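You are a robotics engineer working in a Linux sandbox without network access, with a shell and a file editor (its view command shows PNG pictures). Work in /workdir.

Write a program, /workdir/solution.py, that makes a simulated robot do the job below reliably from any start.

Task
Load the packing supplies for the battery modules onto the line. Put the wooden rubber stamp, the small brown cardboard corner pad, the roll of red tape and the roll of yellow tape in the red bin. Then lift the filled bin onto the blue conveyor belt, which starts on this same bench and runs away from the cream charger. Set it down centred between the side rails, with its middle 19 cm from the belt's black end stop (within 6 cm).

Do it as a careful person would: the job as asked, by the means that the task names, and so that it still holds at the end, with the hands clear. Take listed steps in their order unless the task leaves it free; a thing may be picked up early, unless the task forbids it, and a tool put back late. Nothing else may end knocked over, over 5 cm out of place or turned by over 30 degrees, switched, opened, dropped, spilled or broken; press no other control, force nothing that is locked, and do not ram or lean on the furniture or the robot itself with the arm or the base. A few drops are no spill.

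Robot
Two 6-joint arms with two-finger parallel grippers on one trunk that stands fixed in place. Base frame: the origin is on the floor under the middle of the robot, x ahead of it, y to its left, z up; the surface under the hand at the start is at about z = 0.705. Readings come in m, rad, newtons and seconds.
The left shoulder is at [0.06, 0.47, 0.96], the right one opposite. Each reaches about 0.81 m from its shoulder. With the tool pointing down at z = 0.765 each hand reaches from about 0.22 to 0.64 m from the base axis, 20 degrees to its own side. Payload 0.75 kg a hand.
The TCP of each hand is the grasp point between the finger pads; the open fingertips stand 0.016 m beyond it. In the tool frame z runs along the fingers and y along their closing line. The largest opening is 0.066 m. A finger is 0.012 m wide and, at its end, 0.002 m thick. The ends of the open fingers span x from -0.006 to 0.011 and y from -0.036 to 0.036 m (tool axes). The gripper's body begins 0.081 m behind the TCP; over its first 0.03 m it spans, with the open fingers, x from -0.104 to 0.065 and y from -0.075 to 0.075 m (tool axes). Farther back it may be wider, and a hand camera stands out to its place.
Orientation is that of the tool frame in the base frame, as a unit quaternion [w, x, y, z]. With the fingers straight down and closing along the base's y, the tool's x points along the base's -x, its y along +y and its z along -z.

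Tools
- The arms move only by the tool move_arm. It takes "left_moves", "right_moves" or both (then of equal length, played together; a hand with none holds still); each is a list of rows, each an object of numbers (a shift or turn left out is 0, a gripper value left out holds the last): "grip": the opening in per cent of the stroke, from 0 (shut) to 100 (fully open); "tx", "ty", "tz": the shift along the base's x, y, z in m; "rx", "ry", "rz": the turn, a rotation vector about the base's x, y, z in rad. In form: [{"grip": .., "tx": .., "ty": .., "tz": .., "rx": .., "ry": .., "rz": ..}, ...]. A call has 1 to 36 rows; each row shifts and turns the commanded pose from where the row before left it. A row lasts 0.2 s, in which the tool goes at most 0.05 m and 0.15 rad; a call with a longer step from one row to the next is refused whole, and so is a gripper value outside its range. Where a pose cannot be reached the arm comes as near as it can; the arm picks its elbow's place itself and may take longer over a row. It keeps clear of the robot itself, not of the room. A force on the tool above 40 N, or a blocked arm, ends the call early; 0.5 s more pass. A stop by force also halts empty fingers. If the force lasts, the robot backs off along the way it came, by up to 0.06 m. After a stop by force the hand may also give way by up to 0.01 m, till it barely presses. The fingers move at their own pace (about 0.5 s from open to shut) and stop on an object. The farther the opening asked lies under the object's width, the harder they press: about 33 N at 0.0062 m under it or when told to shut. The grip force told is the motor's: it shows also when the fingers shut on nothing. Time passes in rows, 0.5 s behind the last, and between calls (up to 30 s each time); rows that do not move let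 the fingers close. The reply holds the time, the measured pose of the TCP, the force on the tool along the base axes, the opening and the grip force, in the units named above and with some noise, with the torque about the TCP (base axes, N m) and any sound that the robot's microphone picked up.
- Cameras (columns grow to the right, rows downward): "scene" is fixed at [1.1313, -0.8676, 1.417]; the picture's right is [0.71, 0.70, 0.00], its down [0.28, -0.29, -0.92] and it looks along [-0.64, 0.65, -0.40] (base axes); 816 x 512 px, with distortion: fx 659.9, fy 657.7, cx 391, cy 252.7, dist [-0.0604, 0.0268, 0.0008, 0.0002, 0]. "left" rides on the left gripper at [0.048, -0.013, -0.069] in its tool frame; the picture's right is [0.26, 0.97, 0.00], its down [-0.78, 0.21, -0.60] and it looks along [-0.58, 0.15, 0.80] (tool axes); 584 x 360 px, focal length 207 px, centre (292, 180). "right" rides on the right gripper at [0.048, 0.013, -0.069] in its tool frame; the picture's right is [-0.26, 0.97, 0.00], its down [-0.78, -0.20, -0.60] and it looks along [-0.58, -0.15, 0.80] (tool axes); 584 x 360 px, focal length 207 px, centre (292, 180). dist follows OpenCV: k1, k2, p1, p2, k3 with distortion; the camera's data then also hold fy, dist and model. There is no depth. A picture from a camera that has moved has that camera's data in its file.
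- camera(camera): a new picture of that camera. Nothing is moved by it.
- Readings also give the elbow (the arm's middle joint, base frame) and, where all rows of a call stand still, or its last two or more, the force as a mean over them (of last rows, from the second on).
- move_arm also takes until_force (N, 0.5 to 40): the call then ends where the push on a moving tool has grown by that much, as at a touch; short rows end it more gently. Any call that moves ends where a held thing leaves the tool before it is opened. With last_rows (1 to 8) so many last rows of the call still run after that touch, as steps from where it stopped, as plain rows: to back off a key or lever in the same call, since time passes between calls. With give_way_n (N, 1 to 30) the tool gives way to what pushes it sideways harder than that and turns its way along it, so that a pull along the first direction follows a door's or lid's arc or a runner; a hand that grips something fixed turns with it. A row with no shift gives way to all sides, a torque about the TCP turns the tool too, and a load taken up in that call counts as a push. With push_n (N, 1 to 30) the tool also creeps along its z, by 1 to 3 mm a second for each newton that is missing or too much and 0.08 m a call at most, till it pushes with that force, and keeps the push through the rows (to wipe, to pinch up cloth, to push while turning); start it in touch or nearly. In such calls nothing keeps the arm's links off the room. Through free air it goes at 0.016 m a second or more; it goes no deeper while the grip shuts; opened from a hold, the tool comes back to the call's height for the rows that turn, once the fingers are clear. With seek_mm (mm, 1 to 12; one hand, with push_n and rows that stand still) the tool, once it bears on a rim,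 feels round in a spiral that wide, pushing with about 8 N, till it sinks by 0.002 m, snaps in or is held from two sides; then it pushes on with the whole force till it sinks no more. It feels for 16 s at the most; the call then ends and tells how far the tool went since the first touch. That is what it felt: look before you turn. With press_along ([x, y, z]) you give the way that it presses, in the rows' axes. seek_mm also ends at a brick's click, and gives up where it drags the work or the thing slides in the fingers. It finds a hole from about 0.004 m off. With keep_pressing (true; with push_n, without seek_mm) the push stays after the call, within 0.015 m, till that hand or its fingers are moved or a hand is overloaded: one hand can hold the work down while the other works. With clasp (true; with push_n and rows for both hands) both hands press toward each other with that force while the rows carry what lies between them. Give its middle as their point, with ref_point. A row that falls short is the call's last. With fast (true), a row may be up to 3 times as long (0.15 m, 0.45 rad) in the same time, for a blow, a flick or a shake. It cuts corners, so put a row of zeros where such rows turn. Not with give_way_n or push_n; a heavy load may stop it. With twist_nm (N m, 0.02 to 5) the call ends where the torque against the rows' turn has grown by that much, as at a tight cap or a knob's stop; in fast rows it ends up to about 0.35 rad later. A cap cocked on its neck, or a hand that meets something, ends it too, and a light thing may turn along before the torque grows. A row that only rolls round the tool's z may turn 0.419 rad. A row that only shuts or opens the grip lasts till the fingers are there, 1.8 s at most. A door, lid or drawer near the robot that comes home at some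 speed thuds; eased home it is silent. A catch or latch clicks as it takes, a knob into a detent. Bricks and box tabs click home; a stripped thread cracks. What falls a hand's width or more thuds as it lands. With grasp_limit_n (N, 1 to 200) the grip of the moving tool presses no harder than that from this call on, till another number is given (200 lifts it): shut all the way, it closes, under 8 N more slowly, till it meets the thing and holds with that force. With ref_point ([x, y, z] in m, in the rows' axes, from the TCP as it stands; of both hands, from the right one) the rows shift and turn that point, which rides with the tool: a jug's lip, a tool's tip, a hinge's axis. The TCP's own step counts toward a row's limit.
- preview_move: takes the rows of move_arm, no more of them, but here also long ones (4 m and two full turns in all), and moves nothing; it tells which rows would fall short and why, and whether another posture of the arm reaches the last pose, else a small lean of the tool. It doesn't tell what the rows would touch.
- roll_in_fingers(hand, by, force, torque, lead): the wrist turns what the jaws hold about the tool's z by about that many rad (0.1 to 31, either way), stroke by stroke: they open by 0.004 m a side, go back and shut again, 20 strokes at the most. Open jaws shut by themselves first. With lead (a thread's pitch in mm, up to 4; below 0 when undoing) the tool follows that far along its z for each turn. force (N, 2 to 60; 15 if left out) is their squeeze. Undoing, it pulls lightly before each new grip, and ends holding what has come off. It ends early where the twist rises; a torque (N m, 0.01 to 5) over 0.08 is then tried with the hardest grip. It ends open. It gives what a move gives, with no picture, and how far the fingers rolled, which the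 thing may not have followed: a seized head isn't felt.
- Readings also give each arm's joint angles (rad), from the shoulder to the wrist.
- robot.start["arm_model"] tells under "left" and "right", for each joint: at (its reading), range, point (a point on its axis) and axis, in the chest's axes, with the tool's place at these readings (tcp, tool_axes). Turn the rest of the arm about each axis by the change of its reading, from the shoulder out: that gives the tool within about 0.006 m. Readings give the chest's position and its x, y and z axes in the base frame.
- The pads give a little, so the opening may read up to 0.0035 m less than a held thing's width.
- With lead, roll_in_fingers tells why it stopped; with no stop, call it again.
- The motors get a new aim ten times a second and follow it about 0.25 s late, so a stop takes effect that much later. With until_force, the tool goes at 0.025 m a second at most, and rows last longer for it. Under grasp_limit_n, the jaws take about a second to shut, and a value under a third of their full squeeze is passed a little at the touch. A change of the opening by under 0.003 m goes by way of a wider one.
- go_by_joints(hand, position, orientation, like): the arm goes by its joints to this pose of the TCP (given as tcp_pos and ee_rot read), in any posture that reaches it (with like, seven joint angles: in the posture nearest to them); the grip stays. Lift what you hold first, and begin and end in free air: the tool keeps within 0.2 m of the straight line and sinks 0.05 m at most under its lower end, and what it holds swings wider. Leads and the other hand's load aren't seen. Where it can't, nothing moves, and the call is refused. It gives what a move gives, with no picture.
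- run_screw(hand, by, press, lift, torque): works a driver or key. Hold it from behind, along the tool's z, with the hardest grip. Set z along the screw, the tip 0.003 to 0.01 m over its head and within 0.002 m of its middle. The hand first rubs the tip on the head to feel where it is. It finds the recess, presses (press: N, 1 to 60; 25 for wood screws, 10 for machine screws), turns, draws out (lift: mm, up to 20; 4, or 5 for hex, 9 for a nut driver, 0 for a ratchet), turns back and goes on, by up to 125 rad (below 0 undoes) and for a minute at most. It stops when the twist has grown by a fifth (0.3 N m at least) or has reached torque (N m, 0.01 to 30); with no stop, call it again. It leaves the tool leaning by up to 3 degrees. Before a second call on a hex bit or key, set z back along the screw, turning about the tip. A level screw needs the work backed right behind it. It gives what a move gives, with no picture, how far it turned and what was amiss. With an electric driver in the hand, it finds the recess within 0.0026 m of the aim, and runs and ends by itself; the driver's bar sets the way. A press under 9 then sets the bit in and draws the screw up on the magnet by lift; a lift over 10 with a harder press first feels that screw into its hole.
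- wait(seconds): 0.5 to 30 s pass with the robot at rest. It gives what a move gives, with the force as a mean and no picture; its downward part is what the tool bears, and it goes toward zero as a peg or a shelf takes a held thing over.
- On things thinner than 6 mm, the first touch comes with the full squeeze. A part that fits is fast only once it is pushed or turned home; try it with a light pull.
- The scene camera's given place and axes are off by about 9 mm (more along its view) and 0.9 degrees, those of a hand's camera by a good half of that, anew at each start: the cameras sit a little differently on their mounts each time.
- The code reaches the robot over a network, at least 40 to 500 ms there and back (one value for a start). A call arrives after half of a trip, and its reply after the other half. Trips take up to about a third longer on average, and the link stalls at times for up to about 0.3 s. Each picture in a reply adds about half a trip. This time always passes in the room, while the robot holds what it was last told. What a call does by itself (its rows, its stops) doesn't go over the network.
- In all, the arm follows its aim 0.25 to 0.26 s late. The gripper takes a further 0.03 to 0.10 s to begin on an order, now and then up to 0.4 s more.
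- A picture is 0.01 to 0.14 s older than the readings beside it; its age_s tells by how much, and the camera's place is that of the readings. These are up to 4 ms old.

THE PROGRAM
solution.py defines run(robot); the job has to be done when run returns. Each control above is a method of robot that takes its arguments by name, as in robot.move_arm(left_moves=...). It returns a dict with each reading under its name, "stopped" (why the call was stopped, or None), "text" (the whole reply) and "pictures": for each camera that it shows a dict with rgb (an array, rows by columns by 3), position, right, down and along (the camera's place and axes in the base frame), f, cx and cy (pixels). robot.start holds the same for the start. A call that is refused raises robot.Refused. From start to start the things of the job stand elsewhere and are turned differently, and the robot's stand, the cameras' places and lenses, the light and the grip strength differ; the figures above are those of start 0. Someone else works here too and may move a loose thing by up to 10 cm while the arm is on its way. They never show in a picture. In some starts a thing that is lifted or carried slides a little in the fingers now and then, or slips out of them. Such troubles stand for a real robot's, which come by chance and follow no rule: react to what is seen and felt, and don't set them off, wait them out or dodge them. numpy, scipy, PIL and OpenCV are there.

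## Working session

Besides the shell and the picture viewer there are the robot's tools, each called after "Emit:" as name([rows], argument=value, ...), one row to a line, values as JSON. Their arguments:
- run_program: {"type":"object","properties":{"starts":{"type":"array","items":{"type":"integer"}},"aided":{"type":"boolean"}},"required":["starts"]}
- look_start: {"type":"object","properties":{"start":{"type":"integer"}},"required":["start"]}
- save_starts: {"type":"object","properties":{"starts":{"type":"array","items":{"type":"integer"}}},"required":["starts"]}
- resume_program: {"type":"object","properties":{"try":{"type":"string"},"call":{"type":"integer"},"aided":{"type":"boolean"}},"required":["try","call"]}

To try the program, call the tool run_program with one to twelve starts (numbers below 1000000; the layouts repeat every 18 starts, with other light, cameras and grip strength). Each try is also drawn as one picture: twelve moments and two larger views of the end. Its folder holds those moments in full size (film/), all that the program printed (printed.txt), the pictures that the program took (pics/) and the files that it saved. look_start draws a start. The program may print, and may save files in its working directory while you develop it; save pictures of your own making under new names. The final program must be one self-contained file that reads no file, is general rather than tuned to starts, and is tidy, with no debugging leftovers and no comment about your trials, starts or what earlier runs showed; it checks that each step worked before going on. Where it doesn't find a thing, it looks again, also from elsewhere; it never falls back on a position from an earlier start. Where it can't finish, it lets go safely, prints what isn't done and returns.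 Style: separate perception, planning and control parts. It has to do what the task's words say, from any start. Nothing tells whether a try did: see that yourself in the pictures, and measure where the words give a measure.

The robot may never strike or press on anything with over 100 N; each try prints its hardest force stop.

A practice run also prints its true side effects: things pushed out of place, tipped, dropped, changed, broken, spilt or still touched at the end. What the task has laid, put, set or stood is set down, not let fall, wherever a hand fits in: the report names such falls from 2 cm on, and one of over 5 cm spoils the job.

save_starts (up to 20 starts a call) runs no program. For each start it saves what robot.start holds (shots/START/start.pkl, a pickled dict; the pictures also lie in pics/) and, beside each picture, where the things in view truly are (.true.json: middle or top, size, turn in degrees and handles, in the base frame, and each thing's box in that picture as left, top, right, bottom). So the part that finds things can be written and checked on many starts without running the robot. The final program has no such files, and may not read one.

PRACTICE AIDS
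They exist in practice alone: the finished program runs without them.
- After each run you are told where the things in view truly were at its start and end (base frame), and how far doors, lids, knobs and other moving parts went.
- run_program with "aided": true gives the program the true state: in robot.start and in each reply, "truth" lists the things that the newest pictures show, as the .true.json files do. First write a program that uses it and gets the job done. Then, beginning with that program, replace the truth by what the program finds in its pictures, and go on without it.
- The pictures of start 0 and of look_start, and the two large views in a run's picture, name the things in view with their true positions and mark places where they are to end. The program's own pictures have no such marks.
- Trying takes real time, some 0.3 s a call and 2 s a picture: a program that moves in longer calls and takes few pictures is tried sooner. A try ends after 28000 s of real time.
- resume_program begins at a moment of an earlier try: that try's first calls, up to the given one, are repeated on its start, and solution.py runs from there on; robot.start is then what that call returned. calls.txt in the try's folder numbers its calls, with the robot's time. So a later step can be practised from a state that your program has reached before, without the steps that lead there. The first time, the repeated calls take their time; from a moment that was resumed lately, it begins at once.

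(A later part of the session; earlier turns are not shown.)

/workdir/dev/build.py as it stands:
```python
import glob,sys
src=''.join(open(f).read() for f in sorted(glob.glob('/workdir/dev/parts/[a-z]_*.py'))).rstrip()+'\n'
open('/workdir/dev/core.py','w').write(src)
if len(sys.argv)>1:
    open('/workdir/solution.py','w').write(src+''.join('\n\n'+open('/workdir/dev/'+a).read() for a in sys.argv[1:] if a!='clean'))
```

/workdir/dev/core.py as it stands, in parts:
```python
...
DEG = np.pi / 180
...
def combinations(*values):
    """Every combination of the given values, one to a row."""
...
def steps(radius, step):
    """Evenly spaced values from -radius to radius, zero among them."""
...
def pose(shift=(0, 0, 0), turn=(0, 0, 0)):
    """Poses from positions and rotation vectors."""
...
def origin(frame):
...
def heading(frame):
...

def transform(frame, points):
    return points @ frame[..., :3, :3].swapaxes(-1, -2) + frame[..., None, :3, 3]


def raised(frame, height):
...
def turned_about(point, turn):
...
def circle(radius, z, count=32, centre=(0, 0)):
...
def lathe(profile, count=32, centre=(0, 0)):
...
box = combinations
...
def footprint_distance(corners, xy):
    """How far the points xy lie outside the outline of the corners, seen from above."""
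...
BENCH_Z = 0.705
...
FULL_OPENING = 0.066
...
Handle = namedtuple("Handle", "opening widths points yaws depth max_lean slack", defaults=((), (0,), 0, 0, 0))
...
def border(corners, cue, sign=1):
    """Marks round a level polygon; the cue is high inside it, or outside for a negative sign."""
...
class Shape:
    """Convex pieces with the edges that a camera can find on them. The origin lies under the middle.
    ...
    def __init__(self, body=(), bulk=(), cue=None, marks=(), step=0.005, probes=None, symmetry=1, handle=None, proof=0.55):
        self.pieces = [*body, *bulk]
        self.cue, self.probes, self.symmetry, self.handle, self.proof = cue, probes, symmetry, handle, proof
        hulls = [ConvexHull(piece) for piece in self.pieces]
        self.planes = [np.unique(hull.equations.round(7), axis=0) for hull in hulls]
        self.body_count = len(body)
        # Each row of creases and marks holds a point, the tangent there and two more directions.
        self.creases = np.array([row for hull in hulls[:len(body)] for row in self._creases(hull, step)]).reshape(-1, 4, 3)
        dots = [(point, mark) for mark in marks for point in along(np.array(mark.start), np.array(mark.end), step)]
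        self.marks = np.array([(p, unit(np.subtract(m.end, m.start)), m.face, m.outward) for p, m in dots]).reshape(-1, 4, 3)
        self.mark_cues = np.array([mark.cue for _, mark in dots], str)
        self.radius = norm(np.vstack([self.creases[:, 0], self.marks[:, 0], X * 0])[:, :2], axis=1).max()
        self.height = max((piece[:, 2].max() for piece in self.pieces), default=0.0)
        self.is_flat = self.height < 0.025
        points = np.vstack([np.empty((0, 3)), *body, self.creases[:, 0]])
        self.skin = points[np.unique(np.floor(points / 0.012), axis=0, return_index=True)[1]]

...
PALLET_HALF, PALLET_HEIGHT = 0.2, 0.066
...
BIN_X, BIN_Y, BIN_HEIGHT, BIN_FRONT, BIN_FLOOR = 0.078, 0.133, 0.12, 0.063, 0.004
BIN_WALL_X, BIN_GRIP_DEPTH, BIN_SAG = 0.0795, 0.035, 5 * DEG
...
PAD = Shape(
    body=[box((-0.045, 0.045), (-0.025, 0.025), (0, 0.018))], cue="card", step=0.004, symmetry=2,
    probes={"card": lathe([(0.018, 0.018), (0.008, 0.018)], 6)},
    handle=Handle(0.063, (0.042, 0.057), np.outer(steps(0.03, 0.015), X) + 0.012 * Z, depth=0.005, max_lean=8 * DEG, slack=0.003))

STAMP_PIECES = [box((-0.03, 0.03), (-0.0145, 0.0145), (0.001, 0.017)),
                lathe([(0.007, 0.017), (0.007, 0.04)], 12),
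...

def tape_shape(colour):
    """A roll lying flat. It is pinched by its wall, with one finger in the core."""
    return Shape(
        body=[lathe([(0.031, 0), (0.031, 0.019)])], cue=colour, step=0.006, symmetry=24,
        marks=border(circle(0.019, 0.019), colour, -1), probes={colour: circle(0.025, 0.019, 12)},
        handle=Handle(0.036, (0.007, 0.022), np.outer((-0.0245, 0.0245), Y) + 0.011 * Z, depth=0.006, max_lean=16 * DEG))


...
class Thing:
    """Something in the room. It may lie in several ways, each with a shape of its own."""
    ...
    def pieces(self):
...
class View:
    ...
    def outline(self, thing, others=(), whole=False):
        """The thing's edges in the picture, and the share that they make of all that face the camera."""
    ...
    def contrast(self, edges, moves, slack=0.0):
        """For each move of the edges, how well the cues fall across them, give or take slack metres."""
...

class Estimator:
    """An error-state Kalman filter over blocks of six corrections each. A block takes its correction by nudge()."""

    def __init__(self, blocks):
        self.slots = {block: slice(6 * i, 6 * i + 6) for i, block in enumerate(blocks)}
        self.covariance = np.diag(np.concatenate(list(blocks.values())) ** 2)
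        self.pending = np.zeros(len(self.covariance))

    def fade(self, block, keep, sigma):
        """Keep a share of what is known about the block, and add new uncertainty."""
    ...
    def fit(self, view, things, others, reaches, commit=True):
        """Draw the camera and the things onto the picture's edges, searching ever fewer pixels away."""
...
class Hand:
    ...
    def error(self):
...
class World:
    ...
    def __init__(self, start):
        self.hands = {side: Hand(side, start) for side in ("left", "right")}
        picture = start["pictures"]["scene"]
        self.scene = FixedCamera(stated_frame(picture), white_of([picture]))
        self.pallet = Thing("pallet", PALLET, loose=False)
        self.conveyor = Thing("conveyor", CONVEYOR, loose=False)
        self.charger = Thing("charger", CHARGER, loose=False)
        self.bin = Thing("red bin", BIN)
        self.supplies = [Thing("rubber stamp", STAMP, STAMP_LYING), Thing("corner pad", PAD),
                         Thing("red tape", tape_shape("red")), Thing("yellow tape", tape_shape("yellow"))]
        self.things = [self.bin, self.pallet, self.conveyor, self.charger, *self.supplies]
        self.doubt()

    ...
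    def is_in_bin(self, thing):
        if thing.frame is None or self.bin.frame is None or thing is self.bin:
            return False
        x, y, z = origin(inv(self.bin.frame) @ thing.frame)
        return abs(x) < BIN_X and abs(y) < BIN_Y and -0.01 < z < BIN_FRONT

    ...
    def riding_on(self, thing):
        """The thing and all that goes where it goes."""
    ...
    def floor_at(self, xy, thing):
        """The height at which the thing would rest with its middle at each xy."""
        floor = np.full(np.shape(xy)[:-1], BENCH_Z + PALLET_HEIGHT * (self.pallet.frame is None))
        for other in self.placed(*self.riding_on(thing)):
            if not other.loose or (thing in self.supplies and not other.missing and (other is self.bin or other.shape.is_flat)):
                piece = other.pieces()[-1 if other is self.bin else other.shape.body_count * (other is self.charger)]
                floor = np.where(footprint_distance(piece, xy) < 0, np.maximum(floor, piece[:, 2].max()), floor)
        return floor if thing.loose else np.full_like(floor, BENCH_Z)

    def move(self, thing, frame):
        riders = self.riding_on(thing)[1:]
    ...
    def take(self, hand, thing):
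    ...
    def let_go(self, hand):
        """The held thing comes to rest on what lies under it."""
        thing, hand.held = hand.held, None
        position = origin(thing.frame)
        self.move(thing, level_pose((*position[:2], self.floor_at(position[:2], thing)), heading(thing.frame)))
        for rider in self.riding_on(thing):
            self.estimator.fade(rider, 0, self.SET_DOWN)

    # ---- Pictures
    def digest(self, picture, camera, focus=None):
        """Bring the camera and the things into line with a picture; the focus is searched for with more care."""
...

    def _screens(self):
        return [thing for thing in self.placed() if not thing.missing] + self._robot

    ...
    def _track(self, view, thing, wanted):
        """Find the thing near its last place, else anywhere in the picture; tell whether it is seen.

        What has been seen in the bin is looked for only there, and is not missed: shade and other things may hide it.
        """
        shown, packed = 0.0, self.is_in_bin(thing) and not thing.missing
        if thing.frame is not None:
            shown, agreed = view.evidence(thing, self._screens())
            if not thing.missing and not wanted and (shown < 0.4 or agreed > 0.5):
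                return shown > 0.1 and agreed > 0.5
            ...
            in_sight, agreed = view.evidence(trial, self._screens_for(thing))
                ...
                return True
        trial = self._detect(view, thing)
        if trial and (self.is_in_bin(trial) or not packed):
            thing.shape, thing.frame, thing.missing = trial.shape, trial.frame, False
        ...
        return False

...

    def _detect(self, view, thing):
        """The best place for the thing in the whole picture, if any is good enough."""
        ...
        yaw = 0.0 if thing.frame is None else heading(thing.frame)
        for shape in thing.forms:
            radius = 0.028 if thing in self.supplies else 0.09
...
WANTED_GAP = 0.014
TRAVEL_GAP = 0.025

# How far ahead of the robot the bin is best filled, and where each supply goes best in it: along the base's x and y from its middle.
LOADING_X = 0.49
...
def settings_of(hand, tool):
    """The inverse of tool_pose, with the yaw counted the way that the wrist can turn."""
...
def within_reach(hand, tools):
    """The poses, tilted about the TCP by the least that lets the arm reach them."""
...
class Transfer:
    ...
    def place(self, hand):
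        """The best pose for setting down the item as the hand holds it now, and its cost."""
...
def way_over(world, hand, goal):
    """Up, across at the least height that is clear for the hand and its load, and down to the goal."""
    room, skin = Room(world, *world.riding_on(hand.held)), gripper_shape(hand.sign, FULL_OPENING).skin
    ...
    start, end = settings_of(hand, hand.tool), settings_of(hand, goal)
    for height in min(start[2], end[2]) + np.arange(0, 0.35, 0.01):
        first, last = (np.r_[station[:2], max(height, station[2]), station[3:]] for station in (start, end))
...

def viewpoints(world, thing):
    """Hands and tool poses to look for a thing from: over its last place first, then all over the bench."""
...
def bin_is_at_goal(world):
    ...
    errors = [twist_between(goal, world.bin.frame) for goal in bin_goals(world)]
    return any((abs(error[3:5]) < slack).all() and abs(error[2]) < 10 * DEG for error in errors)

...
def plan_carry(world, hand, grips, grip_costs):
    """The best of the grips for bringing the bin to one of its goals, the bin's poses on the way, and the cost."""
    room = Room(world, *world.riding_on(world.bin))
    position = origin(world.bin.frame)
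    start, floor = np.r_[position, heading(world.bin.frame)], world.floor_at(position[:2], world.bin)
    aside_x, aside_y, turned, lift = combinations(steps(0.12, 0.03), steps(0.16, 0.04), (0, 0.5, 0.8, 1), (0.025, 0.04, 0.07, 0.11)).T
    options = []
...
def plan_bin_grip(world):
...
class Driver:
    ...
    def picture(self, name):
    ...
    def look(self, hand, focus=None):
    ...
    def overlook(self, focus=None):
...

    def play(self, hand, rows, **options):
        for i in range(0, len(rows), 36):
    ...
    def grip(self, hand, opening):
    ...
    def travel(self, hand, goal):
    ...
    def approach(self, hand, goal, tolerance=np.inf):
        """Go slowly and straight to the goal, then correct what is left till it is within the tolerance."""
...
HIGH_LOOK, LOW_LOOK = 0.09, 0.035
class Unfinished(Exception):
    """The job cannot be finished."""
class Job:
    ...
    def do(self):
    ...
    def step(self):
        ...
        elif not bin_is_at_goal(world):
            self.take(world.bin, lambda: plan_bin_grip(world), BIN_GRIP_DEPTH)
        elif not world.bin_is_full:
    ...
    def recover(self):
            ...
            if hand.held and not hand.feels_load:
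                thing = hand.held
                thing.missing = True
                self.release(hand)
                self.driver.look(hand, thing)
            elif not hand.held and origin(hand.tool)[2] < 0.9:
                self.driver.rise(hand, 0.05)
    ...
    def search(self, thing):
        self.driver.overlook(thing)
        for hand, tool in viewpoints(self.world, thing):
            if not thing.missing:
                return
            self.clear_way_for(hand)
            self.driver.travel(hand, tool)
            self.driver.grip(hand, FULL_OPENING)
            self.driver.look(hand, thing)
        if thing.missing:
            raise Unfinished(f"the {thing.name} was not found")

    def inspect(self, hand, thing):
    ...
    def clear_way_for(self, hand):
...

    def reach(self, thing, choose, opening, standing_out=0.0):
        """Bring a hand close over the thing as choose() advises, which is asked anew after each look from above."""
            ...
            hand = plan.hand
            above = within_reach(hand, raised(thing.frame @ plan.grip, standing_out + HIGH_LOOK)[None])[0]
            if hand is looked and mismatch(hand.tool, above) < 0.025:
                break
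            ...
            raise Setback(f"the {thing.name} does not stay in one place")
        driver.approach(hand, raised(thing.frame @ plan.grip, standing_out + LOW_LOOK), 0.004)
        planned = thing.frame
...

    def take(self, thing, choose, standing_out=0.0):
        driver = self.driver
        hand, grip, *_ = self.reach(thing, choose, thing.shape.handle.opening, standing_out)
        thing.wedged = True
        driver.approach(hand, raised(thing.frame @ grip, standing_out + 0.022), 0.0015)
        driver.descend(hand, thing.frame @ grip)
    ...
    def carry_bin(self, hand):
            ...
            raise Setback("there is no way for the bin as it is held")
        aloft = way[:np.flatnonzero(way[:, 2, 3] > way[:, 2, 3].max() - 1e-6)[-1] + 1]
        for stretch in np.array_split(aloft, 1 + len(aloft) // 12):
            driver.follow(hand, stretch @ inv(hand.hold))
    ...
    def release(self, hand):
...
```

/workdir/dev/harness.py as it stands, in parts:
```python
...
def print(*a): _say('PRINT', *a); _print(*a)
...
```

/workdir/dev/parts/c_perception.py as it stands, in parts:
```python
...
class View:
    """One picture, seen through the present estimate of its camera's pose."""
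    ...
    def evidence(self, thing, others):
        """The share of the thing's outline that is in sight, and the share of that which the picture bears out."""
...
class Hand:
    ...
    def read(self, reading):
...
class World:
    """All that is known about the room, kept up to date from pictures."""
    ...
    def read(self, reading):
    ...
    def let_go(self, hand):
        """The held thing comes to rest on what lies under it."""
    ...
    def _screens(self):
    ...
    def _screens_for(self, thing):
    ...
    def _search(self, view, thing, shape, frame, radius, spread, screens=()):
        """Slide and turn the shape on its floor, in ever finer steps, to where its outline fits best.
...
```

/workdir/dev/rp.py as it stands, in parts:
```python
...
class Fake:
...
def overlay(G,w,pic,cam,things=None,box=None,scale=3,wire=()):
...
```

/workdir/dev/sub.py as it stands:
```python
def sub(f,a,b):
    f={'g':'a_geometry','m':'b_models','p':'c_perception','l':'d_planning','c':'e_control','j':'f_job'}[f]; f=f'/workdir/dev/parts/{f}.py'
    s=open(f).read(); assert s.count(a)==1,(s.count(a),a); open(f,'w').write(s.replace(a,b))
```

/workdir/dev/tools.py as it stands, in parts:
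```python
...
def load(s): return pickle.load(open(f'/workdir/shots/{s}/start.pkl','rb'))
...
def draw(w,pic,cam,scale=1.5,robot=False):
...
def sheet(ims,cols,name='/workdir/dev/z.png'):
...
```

View /workdir/runs/011_start16/film.png

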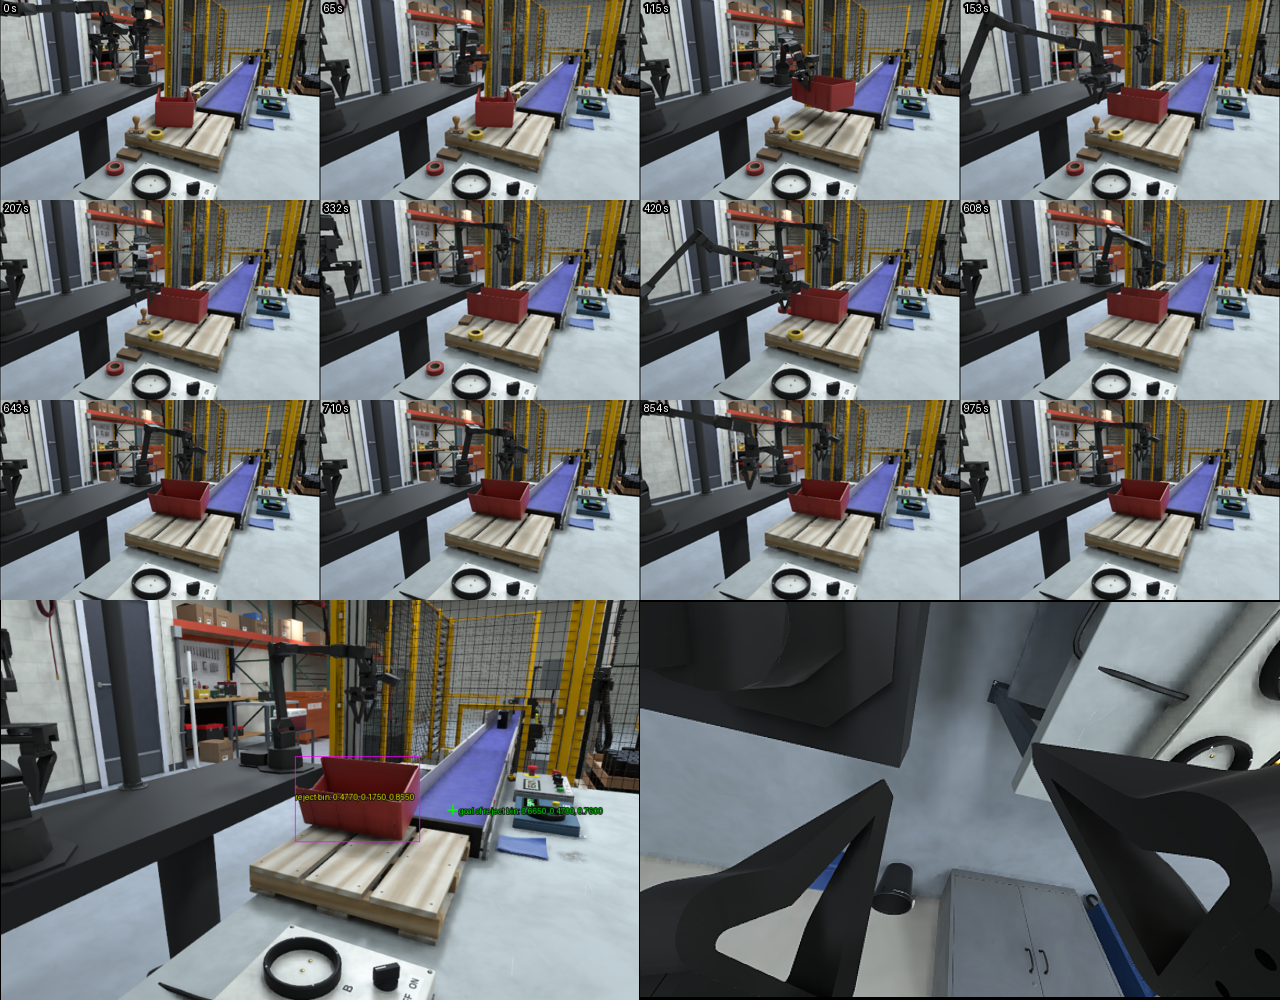

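```bash
cd /workdir/dev; export OMP_NUM_THREADS=1; python - <<'E'
import pickle,cv2,numpy as np
from tools import sheet,parse
log=pickle.load(open('../runs/011_start16/log.pkl','rb'))
for i in range(247,255):
    n,k,r=log[i]
    T=[t for t in r.get('truth',[]) if 'bin' in t['name'] and 'centre' in t]
    if n=='move_arm': print(i,len(k['left_moves']),np.round([sum(m.get(a,0) for m in k['left_moves']) for a in('tx','ty','tz','rx','ry','rz')],3),r['left_tcp_pos'],r['left_width'],r['left_gripper_force'],r['left_ft_force'],[(t['centre'],t['foot_top_z'],t['yaw']) for t in T])
print(log[250][2]['text'][-420:]); print(T)
ims=[log[i][2]['pictures'][log[i][1]['camera']]['rgb'] for i in (249,254,253,271,268,284)]
ims[0]=cv2.resize(ims[0][130:310,300:592],None,fx=2,fy=2);ims[1]=cv2.resize(ims[1][130:310,300:592],None,fx=2,fy=2)
sheet(ims,2)
E
grep -n "not where\|another way" -B4 ../runs/011_start1[026]/trace.txt | head -42 | cut -c25-190
```

```text
247 1 [0 0 0 0 0 0] [0.4774, 0.2312, 0.8556] 0.003 26.2 [0.4, -0.6, -3.3] [([0.479, 0.148, 0.831], [0.771, 0.891], -90.0)]
248 3 [-0.001  0.001  0.02   0.001 -0.     0.002] [0.4762, 0.2316, 0.8673] 0.0036 26.4 [0.2, -0.4, -14.2] [([0.477, 0.15, 0.837], [0.771, 0.904], -90.0)]
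250 12 [-0.001  0.018  0.094 -0.06   0.005  0.146] [0.4772, 0.2374, 0.9735] 0.0 18.1 [-5.3, 3.9, -3.5] [([0.477, 0.175, 0.855], [0.77, 0.94], -90.0)]
251 1 [0 0 0 0 0 0] [0.4767, 0.2373, 0.9737] 0.0496 0.0 [-6.0, 2.6, -3.4] [([0.477, 0.175, 0.855], [0.77, 0.94], -90.0)]
252 9 [ 0.003  0.001  0.097 -0.006 -0.015  0.017] [0.479, 0.2365, 1.0742] 0.0496 0.1 [-18.3, 8.6, -10.2] [([0.477, 0.175, 0.855], [0.77, 0.94], -90.0)]
ght_width: 0.0364
right_gripper_force: 0.2
right_joint angles: [-0.218, -0.613, 0.0, 2.307, -0.08, 1.447, 0.813]
right_elbow: [-0.0611, -0.4431, 1.2398]
left joints allow a turn about the tool's z of: [3.491, -2.618]
chest position: [-0.0, 0.0, 0.9599]
chest axes: [[1.0, 0.0, 0.0], [0.0, 1.0, 0.0], [0.0, 0.0, 1.0]]
stopped in row 11 (left hand): the held thing left the tool; the commanded pose is now the measured one
[{'name': 'reject bin', 'centre': [0.477, 0.175, 0.855], 'size': [0.17, 0.28, 0.12], 'yaw': -90.0, 'tilt': 20, 'foot_top_z': [0.77, 0.94], 'handles': [[0.34, 0.174, 0.857]]}]
e.txt-55-  pick rubber stamp left cost 4.5 gap 40 (-2,-3,63)
e.txt-56-   [39] travel left (0.377,-0.135,0.924,-60.3,0.0133,-40) err (-0.9,0.6,-1.7) (0.1,-0.2,-0.1) F (3,-4,7)
e.txt-57-   [40] grip left 0.056 -> 0.0555 0 N
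e.txt-58-   [41] look left rubber stamp: pal(3,-5,-2;0) cha(10,-7,0;1) sta(238,-369,-16;-166) pad(5,-6,-1;-0) red(3,-8,0;-0) yel(2,-6,-0;0)
e.txt:59:PRINT Setback: the rubber stamp lies in another way.

e.txt-62-   [42] travel left (0.38,0.44,1.03,7.95e-16,0,0) err (1.5,-1.7,8.4) (-0.2,-0.8,-0.2) F (-14,-0,-8)
e.txt-63-   [43] travel right (0.61,-0.489,0.866,75.3,0.000491,-0.000979) err (1.3,0.2,-1.2) (0.1,0.4,0.3) F (-28,1,-2)
e.txt-64-   [44] grip right 0.045 -> 0.0450 0 N
e.txt-65-   [45] look right rubber stamp: bin(9,-4,-1;-1) pal(3,-4,-2;0) cha(10,-7,0;1) sta? pad(7,-5,-1;-0)
e.txt:66:PRINT Setback: the rubber stamp is not where it was.

e.txt-32-   [19] look left red bin: bin(6,5,-1;-0) pal(10,4,-2;1) con(6,-1,4;0)
e.txt-33-  plan_bin_grip 4s ('left', '2.6')
e.txt-34-   [20] approach left (0.476,0.202,0.925,17,-5.02,0.00269) err (2.8,1.9,-2.1) (0.2,-0.1,-0.4) F (3,-2,6)
e.txt-35-   [21] look left red bin: con(6,-1,4;0)
e.txt:36:PRINT Setback: the red bin is not where it was.

e.txt-32-   [19] look left red bin: bin(-4,3,-0;1) pal(-14,5,-1;1) cha(3,5,-0;1) yel(-1,3,0;0)
e.txt-33-  plan_bin_grip 5s ('left', '3.7')
e.txt-34-   [20] approach left (0.397,0.0793,0.926,-64.8,5.01,-14) err (-2.6,0.9,-2.1) (0.6,0.2,0.4) F (1,-1,5)
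e.txt-35-   [21] look left red bin: cha(3,4,-0;1) sta(-0,0,0;1) yel(0,3,-0;0)
e.txt:36:PRINT Setback: the red bin is not where it was.

e.txt-271-  plan_bin_grip 2s ('left', '10.9')
e.txt-272-   [255] travel left (0.469,0.28,0.981,1.31,-5.13,-0.0547) err (-2.5,-2.0,-2.2) (0.1,0.7,-0.1) F (17,-8,3)
e.txt-273-   [256] grip left 0.050 -> 0.0496 0 N
e.txt-274-   [257] look left red bin: con(-3,2,2;1) yel(4,-4,3;-0)
e.txt:275:PRINT Setback: the red bin is not where it was.

e.txt-277-  plan_bin_grip 2s ('left', '10.8')
e.txt-278-   [259] travel left (0.468,0.281,0.981,1.3,-5.11,-0.0135) err (0.1,0.4,-1.4) (0.2,-0.0,-0.3) F (18,-9,3)
e.txt-279-   [260] grip left 0.050 -> 0.0496 0 N
e.txt-280-   [261] look left red bin: con(-3,2,2;1) yel(4,-3,3;-0)
e.txt:281:PRINT Setback: the red bin is not where it was.

e.txt-292-  plan_bin_grip 2s ('left', '10.2')
e.txt-293-   [272] travel left (0.485,0.251,0.981,-1.03,-5,0.00211) err (-1.6,-0.6,4.8) (0.2,-0.4,-0.3) F (-16,7,-4)
e.txt-294-   [273] grip left 0.050 -> 0.0496 0 N
e.txt-295-   [274] look left red bin: con(-3,3,2;1) pad(17,-13,-1;-5) yel(8,-1,4;-0)
e.txt:296:PRINT Setback: the red bin is not where it was.
```

View /workdir/dev/z.png

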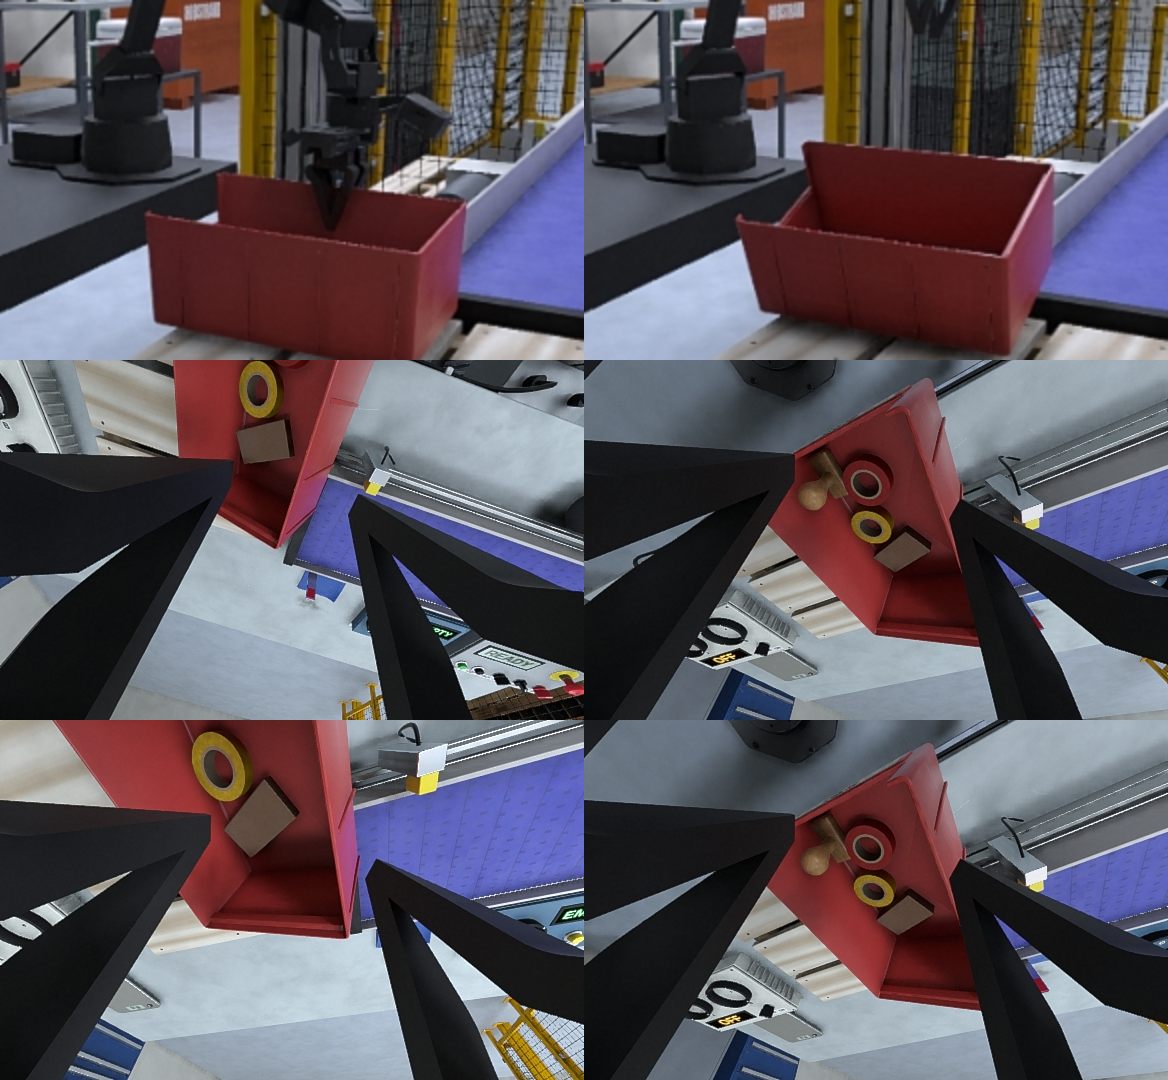

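```bash
cd /workdir/dev; export OMP_NUM_THREADS=1; cat > t13.py <<'E'
import rp,pickle,copy,numpy as np
from tools import sheet
ims=[]
for s,call,name in((12,21,'red bin'),(16,21,'red bin'),(10,41,'rubber stamp')):
    G,log=rp.load(11,s); old=G['World']._track
    def tr(w,view,thing,wanted):
        if len(G['_LOG'])-1==call and thing.name==name:
            print(s,'evidence',view.evidence(thing,w._screens()))
            sc,trial=w._search(view,thing,thing.shape,thing.frame,0.024,24*G['DEG'],w._screens())
            print('  trial',sc,view.evidence(trial,w._screens_for(thing)),G['twist_between'](thing.frame,trial.frame).round(3))
            pic=log[call][2]['pictures']['left']
            ims.append(rp.overlay(G,w,pic,view.camera,[thing],scale=1.2)); ims.append(rp.overlay(G,w,pic,view.camera,[trial],scale=1.2))
        return old(w,view,thing,wanted)
    G['World']._track=tr
    j=G['Job'](G['_Rob'](rp.Fake(log,call)))
    try: j.do()
    except rp.Done: pass
sheet(ims,2)
E
time python t13.py
```

```text
12 evidence (np.float64(0.2857142857142857), np.float64(0.0))
  trial 0.469840573707151 (np.float64(0.44390243902439025), np.float64(0.3076923076923077)) [ 0.     0.    -0.305  0.012 -0.024  0.   ]
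16 evidence (np.float64(0.4354066985645933), np.float64(0.0))
  trial 0.40465271573949546 (np.float64(0.3709677419354839), np.float64(0.45652173913043476)) [-0.     0.     0.274  0.021 -0.017  0.   ]
10 evidence (0.0, 0.0)
  trial 0.9987323831176715 (0.0, 0.0) [-0.    -0.     0.242 -0.002  0.003  0.   ]
real	1m30.065s
user	1m29.015s
sys	0m0.960s
```

View /workdir/dev/z.png

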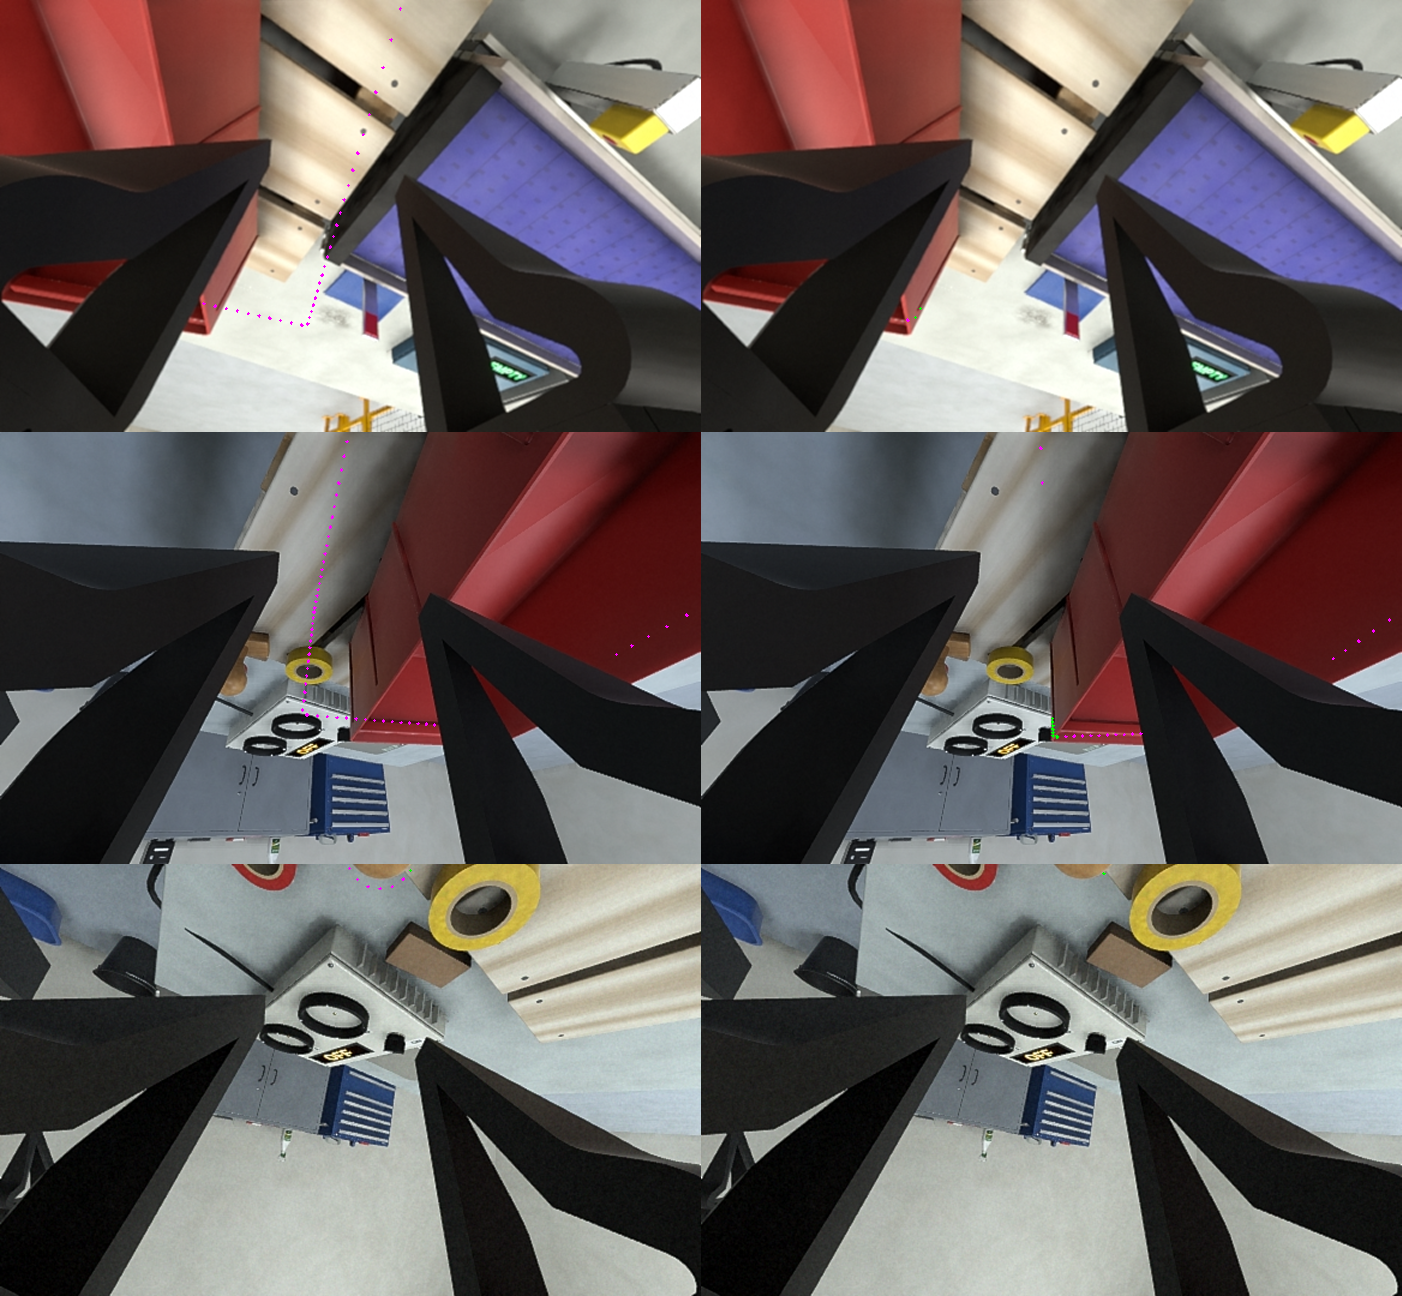

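```bash
cd /workdir/dev; export OMP_NUM_THREADS=1; cp -r parts parts_v2; python - <<'E'
from sub import sub
# geometry
sub('g','''def transform(frame, points):''','''def slope(frame):
    return np.arccos(np.clip(frame[..., 2, 2], -1, 1))


def transform(frame, points):''')
# models
sub('m','''STAMP_PIECES =''','''PAD_ON_EDGE = Shape(
    body=[box((-0.045, 0.045), (-0.009, 0.009), (0, 0.05))], cue="card", step=0.004, symmetry=2,
    probes={"card": circle(0.005, 0.04, 6)}, handle=Handle(0.045, (0.012, 0.024), [0.04 * Z], depth=0.01, max_lean=8 * DEG))

STAMP_PIECES =''')
sub('m','''depth=0.005, max_lean=8 * DEG, slack=0.003))

PAD_ON''','''depth=0.005, max_lean=8 * DEG, slack=0.003))
PAD_ON''')
sub('m','''def tape_shape(colour):
    """A roll lying flat. It is pinched by its wall, with one finger in the core."""
    return Shape(
        body=[lathe([(0.031, 0), (0.031, 0.019)])], cue=colour, step=0.006, symmetry=24,
        marks=border(circle(0.019, 0.019), colour, -1), probes={colour: circle(0.025, 0.019, 12)},
        handle=Handle(0.036, (0.007, 0.022), np.outer((-0.0245, 0.0245), Y) + 0.011 * Z, depth=0.006, max_lean=16 * DEG))
''','''def tape_shapes(colour):
    """A roll lying flat, which is pinched by its wall with one finger in the core, and a roll on edge."""
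    roll, ring = lathe([(0.031, 0), (0.031, 0.019)]), circle(0.025, 0.019, 12)
    upright = pose((0, 0.0095, 0.031), 90 * DEG * X)
    flat = Shape(
        body=[roll], cue=colour, step=0.006, symmetry=24, marks=border(circle(0.019, 0.019), colour, -1), probes={colour: ring},
        handle=Handle(0.036, (0.007, 0.022), np.outer((-0.0245, 0.0245), Y) + 0.011 * Z, depth=0.006, max_lean=16 * DEG))
    on_edge = Shape(
        body=[transform(upright, roll)], cue=colour, step=0.006, symmetry=2, probes={colour: circle(0.004, 0.057, 6)},
        handle=Handle(0.045, (0.012, 0.024), [0.055 * Z], depth=0.01, max_lean=8 * DEG))
    return flat, on_edge
''')
sub('m','''        self.is_flat = self.height < 0.025
''','''        self.is_flat = self.height < 0.025
''')
# perception
sub('p','''Thing("corner pad", PAD),
                         Thing("red tape", tape_shape("red")), Thing("yellow tape", tape_shape("yellow"))]''','''Thing("corner pad", PAD, PAD_ON_EDGE),
                         Thing("red tape", *tape_shapes("red")), Thing("yellow tape", *tape_shapes("yellow"))]''')
sub('p','-0.01 < z < BIN_FRONT','-0.01 < z < BIN_HEIGHT - 0.02')
sub('p','''                piece = other.pieces()[-1 if other is self.bin else other.shape.body_count * (other is self.charger)]
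                floor = np.where(footprint_distance(piece, xy) < 0, np.maximum(floor, piece[:, 2].max()), floor)
''','''                piece = other.pieces()[-1 if other is self.bin else other.shape.body_count * (other is self.charger)]
                up = other.frame[:3, 2]
                top = ((piece @ up).max() - xy @ up[:2]) / up[2]
                floor = np.where(footprint_distance(piece, xy) < 0, np.maximum(floor, top), floor)
''')
sub('p','''        thing, hand.held = hand.held, None
        position = origin(thing.frame)
''','''        thing, hand.held = hand.held, None
        self._settle(thing)

    def _settle(self, thing):
        position = origin(thing.frame)
''')
sub('p','''    def _screens(self):''','''    def digest_stray_bin(self, shots):
        """Find the bin near its last place at any tilt, from pictures and their cameras that show it together."""
        views = [self.digest(picture, camera, self.bin) for picture, camera in shots]
        screens = [other for other in self._screens() if other not in self.riding_on(self.bin)]
        trial = fit_freely(views, self.bin, screens)
        shown, agreed = np.transpose([view.evidence(trial, screens) for view in views])
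        if shown @ agreed > max(0.45, 0.72 * shown.sum()):
            self.move(self.bin, trial.frame)
            self.bin.missing = False
            self.estimator.fade(self.bin, 0, self.IN_HAND)
            for view in views:
                self.estimator.fit(view, [self.bin], screens, (5, 3, 2))
            if slope(self.bin.frame) < 4 * DEG:
                self._settle(self.bin)

    def _screens(self):''')
sub('p','''        trial = self._detect(view, thing)
''','''            if not thing.missing and shown < 0.15:
                return False
        trial = self._detect(view, thing, thing.forms if wanted and thing.missing else [thing.shape])
''')
sub('p','def _detect(self, view, thing):','def _detect(self, view, thing, forms):')
sub('p','for shape in thing.forms:','for shape in forms:')
sub('p','''class Estimator:''','''def fit_freely(views, thing, screens):
    """The thing at the pose near its last one, at any tilt, at which its outline best fits all the views."""
    shape, middle = thing.shape, origin(thing.frame) + thing.shape.height / 2 * Z

    def scores(frame, moves, slack, others=()):
        outlines = (view.outline(Thing(thing.name, shape, frame=frame), others, whole=not others) for view in views)
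        return sum(view.contrast(edges, moves, slack) * np.sqrt(shown) for view, (edges, shown) in zip(views, outlines))

    shifts, rough, fine = pose(combinations(steps(0.08, 0.02), steps(0.08, 0.02), steps(0.04, 0.02))), [], []
    for turn in combinations(steps(30 * DEG, 15 * DEG), steps(45 * DEG, 15 * DEG), steps(45 * DEG, 15 * DEG)):
        frame = turned_about(middle, thing.frame[:3, :3] @ turn) @ thing.frame
        frame = raised(frame, BENCH_Z + PALLET_HEIGHT - transform(frame, shape.skin)[:, 2].min())
        score = scores(frame, shifts, 0.02)
        rough.append((score.max(), shifts[score.argmax()] @ frame))
    ways = combinations(*[(0, -1, 1)] * 6)
    for _, frame in sorted(rough, key=lambda option: -option[0])[:12]:
        for cell in np.repeat((0.012, 0.006, 0.003, 0.0015), 3):
            moves = pose(cell * ways[:, 3:]) @ turned_about(origin(frame) + shape.height / 2 * Z, cell / shape.radius * ways[:, :3])
            score = scores(frame, moves, cell, screens)
            frame = moves[score.argmax()] @ frame
        fine.append((score.max(), frame))
    return Thing(thing.name, shape, frame=max(fine, key=lambda option: option[0])[1])


class Estimator:''')
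# planning
sub('l','''    """Up, across at the least height that is clear for the hand and its load, and down to the goal."""''','''    """Up, across and down to the goal. A load crosses at the least height that is clear for it and the hand."""''')
sub('l','for height in min(start[2], end[2]) + np.arange','for height in (min if hand.held else max)(start[2], end[2]) + np.arange')
sub('l','''def viewpoints(world, thing):''','''def over_grip(hand, tool, height):
    """A pose over the grip to look from. It is lower for a hand so tilted that its camera would lose sight of the place."""
    return within_reach(hand, raised(tool, min(height, SIGHT_ASIDE / max(-tool[2, 0], 0.01)))[None])[0]


def viewpoints(world, thing):''')
sub('l','TRAVEL_GAP = 0.025\n','TRAVEL_GAP = 0.025\nSIGHT_ASIDE = 0.032\n')
sub('l','''abs(error[2]) < 10 * DEG for error''','''norm(error[:3]) < 10 * DEG for error''')
sub('l','''    position = origin(world.bin.frame)
    start, floor = np.r_[position, heading(world.bin.frame)], world.floor_at(position[:2], world.bin)
''','''    xy, highest_corner = origin(world.bin.frame)[:2], world.bin.pieces()[-1][:, 2].max() - BIN_FLOOR
    start, floor = np.r_[xy, highest_corner, heading(world.bin.frame)], world.floor_at(xy, world.bin)
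''')
sub('l','''    """The best of the grips for bringing the bin to one of its goals, the bin's poses on the way, and the cost."""''','''    """The best of the grips for bringing the bin to one of its goals, its level poses on the way, and the cost."""''')
# control
sub('c','''    def play(self''','''    def measure_stray_bin(self, hand):
        self.world.digest_stray_bin([(self.picture("scene"), self.world.scene), (self.picture(hand.side), hand)])

    def play(self''')
# job
sub('j','''                thing = hand.held
                thing.missing = True
                self.release(hand)
                self.driver.look(hand, thing)
''','''                for thing in self.world.riding_on(hand.held):
                    thing.missing = True
                self.release(hand)
''')
sub('j','''        self.driver.overlook(thing)
        for hand, tool in viewpoints(self.world, thing):
            if not thing.missing:
                return
            self.clear_way_for(hand)
            self.driver.travel(hand, tool)
            self.driver.grip(hand, FULL_OPENING)
            self.driver.look(hand, thing)
        if thing.missing:
            raise Unfinished(f"the {thing.name} was not found")
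''','''        """Look from one place after another. What went out of sight in the bin and is nowhere else is still in it."""
        world, driver = self.world, self.driver
        driver.overlook(thing)
        for hand, tool in viewpoints(world, thing):
            self.clear_way_for(hand)
            driver.travel(hand, tool)
            driver.grip(hand, FULL_OPENING)
            if thing is world.bin and thing.frame is not None:
                driver.measure_stray_bin(hand)
            else:
                driver.look(hand, thing)
            if not thing.missing:
                return
        if not world.is_in_bin(thing):
            raise Unfinished(f"the {thing.name} was not found")
        print(f"The {thing.name} cannot be made out in the bin, but it is nowhere else.")
        thing.missing = False
''')
sub('j','''            above = within_reach(hand, raised(thing.frame @ plan.grip, standing_out + HIGH_LOOK)[None])[0]
''','''            above = over_grip(hand, self.drawn_out(thing, plan.grip), HIGH_LOOK)
''')
sub('j','''raised(thing.frame @ plan.grip, standing_out + LOW_LOOK), 0.004)''','''raised(self.drawn_out(thing, plan.grip), LOW_LOOK), 0.004)''')
sub('j','''    def reach(self, thing, choose, opening, standing_out=0.0):''','''    def drawn_out(self, thing, grip, gap=0.0):
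        """The grip, moved along the thing's upright till the fingers are the gap out of it."""
        return thing.frame @ raised(grip, gap + BIN_GRIP_DEPTH * (thing is self.world.bin))

    def reach(self, thing, choose, opening):''')
sub('j','''    def take(self, thing, choose, standing_out=0.0):''','''    def take(self, thing, choose):''')
sub('j','''thing.shape.handle.opening, standing_out)''','''thing.shape.handle.opening)''')
sub('j','''raised(thing.frame @ grip, standing_out + 0.022), 0.0015)''','''self.drawn_out(thing, grip, 0.022), 0.0015)''')
sub('j','''lambda: plan_bin_grip(world), BIN_GRIP_DEPTH)''','''lambda: plan_bin_grip(world))''')
sub('j','''        aloft = way[:np.flatnonzero(way[:, 2, 3] > way[:, 2, 3].max() - 1e-6)[-1] + 1]
''','''        aloft = way[:np.flatnonzero(norm(origin(way - way[-1])[:, :2], axis=1) < 1e-6)[0] + 1]
        if slope(world.bin.frame) > 8 * DEG:
            driver.approach(hand, way[0] @ inv(hand.hold))
''')
E
python build.py harness.py
cat > t14.py <<'E'
import rp,pickle,copy,numpy as np,time,sys
from tools import sheet
import core
G,j,log=rp.play(11,16,{249:lambda *a:None})
w=j.world
st=dict(things={t.name:t.frame for t in w.things},scene=w.scene.frame,white=w.scene.white,cov=w.estimator.covariance,hands={s:(h.bias.angles,h.drift.angles,h.mount,h.white,h.hold) for s,h in w.hands.items()})
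pickle.dump(st,open('st16.pkl','wb'))
E
time python t14.py
```

```text
real	2m51.293s
user	2m46.882s
sys	0m3.462s
```

```bash
cd /workdir/dev; export OMP_NUM_THREADS=1; cat > t15.py <<'E'
from tools import *
log=pickle.load(open('../runs/011_start16/log.pkl','rb')); st=pickle.load(open('st16.pkl','rb'))
ims=[]
for read,hi,si in((252,253,254),(256,257,258),(260,261,262),(273,274,275)):
    w=World(log[0][2])
    for t in w.things: t.frame=st['things'][t.name].copy(); t.missing=False
    w.scene.frame=st['scene']; w.estimator.covariance=st['cov'].copy()
    for s,h in w.hands.items(): h.bias.angles,h.drift.angles,h.mount,h.white,h.hold=st['hands'][s]
    h=w.hands['left']; h.held=w.bin; w.read(log[250][2])
    for t in w.riding_on(w.bin): t.missing=True
    w.let_go(h); w.read(log[read][2]); t0=time.time()
    shots=[(log[si][2]['pictures']['scene'],w.scene),(log[hi][2]['pictures']['left'],h)]
    w.digest_stray_bin(shots)
    print('%.0fs'%(time.time()-t0),w.bin.missing,transform(w.bin.frame,np.array([[0,0,.06]])),heading(w.bin.frame)/DEG,w.bin.frame[:3,2],slope(w.bin.frame)/DEG,[View(*s).evidence(w.bin,w._screens()) for s in shots],[(t.missing,w.is_in_bin(t)) for t in w.supplies])
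    p=plan_bin_grip(w); print('  plan',p.cost, p.grip is not None and settings_of(p.hand,w.bin.frame@p.grip)/[1,1,1,DEG,DEG,DEG])
    ims+=[draw(w,*shots[0],scale=2)[260:620,600:1184],draw(w,*shots[1],scale=1)]
sheet(ims[:4],2)
E
python t15.py
```

```text
13s False [[0.477 0.177 0.854]] -89.19296338604462 [ 0.005 -0.334  0.942] 19.536023689141718 [(np.float64(0.7844827586206896), np.float64(1.0)), (np.float64(0.5094339622641509), np.float64(1.0))] [(True, np.True_), (False, np.True_), (True, np.True_), (False, np.True_)]
  plan 10.46595871312976 [ 0.476  0.244  0.904  0.809 14.536  0.02 ]
22s False [[0.478 0.175 0.856]] -89.07022351860503 [ 0.004 -0.322  0.947] 18.796851642000853 [(np.float64(1.0), np.float64(0.9956896551724138)), (np.float64(0.43601895734597157), np.float64(1.0))] [(True, np.True_), (np.True_, np.True_), (np.True_, np.True_), (False, np.True_)]
  plan 10.494046512789822 [ 0.476  0.242  0.905  0.926 13.797 -0.046]
21s False [[0.478 0.174 0.856]] -89.09599144171366 [ 0.005 -0.318  0.948] 18.567683501855452 [(np.float64(1.0), np.float64(0.9956896551724138)), (np.float64(0.4218009478672986), np.float64(1.0))] [(True, np.True_), (np.True_, np.True_), (np.True_, np.True_), (False, np.True_)]
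  plan 10.49267337811357 [ 0.476  0.242  0.905  0.902 13.568 -0.02 ]
22s False [[0.477 0.177 0.854]] -89.15744734478776 [-0.    -0.335  0.942] 19.594554601545845 [(np.float64(0.8283261802575107), np.float64(0.9948186528497409)), (np.float64(0.4507042253521127), np.float64(1.0))] [(False, np.True_), (np.True_, np.True_), (np.True_, np.True_), (False, np.True_)]
  plan 10.484229989458171 [ 0.476  0.244  0.905  0.816 14.592 -0.29 ]
```

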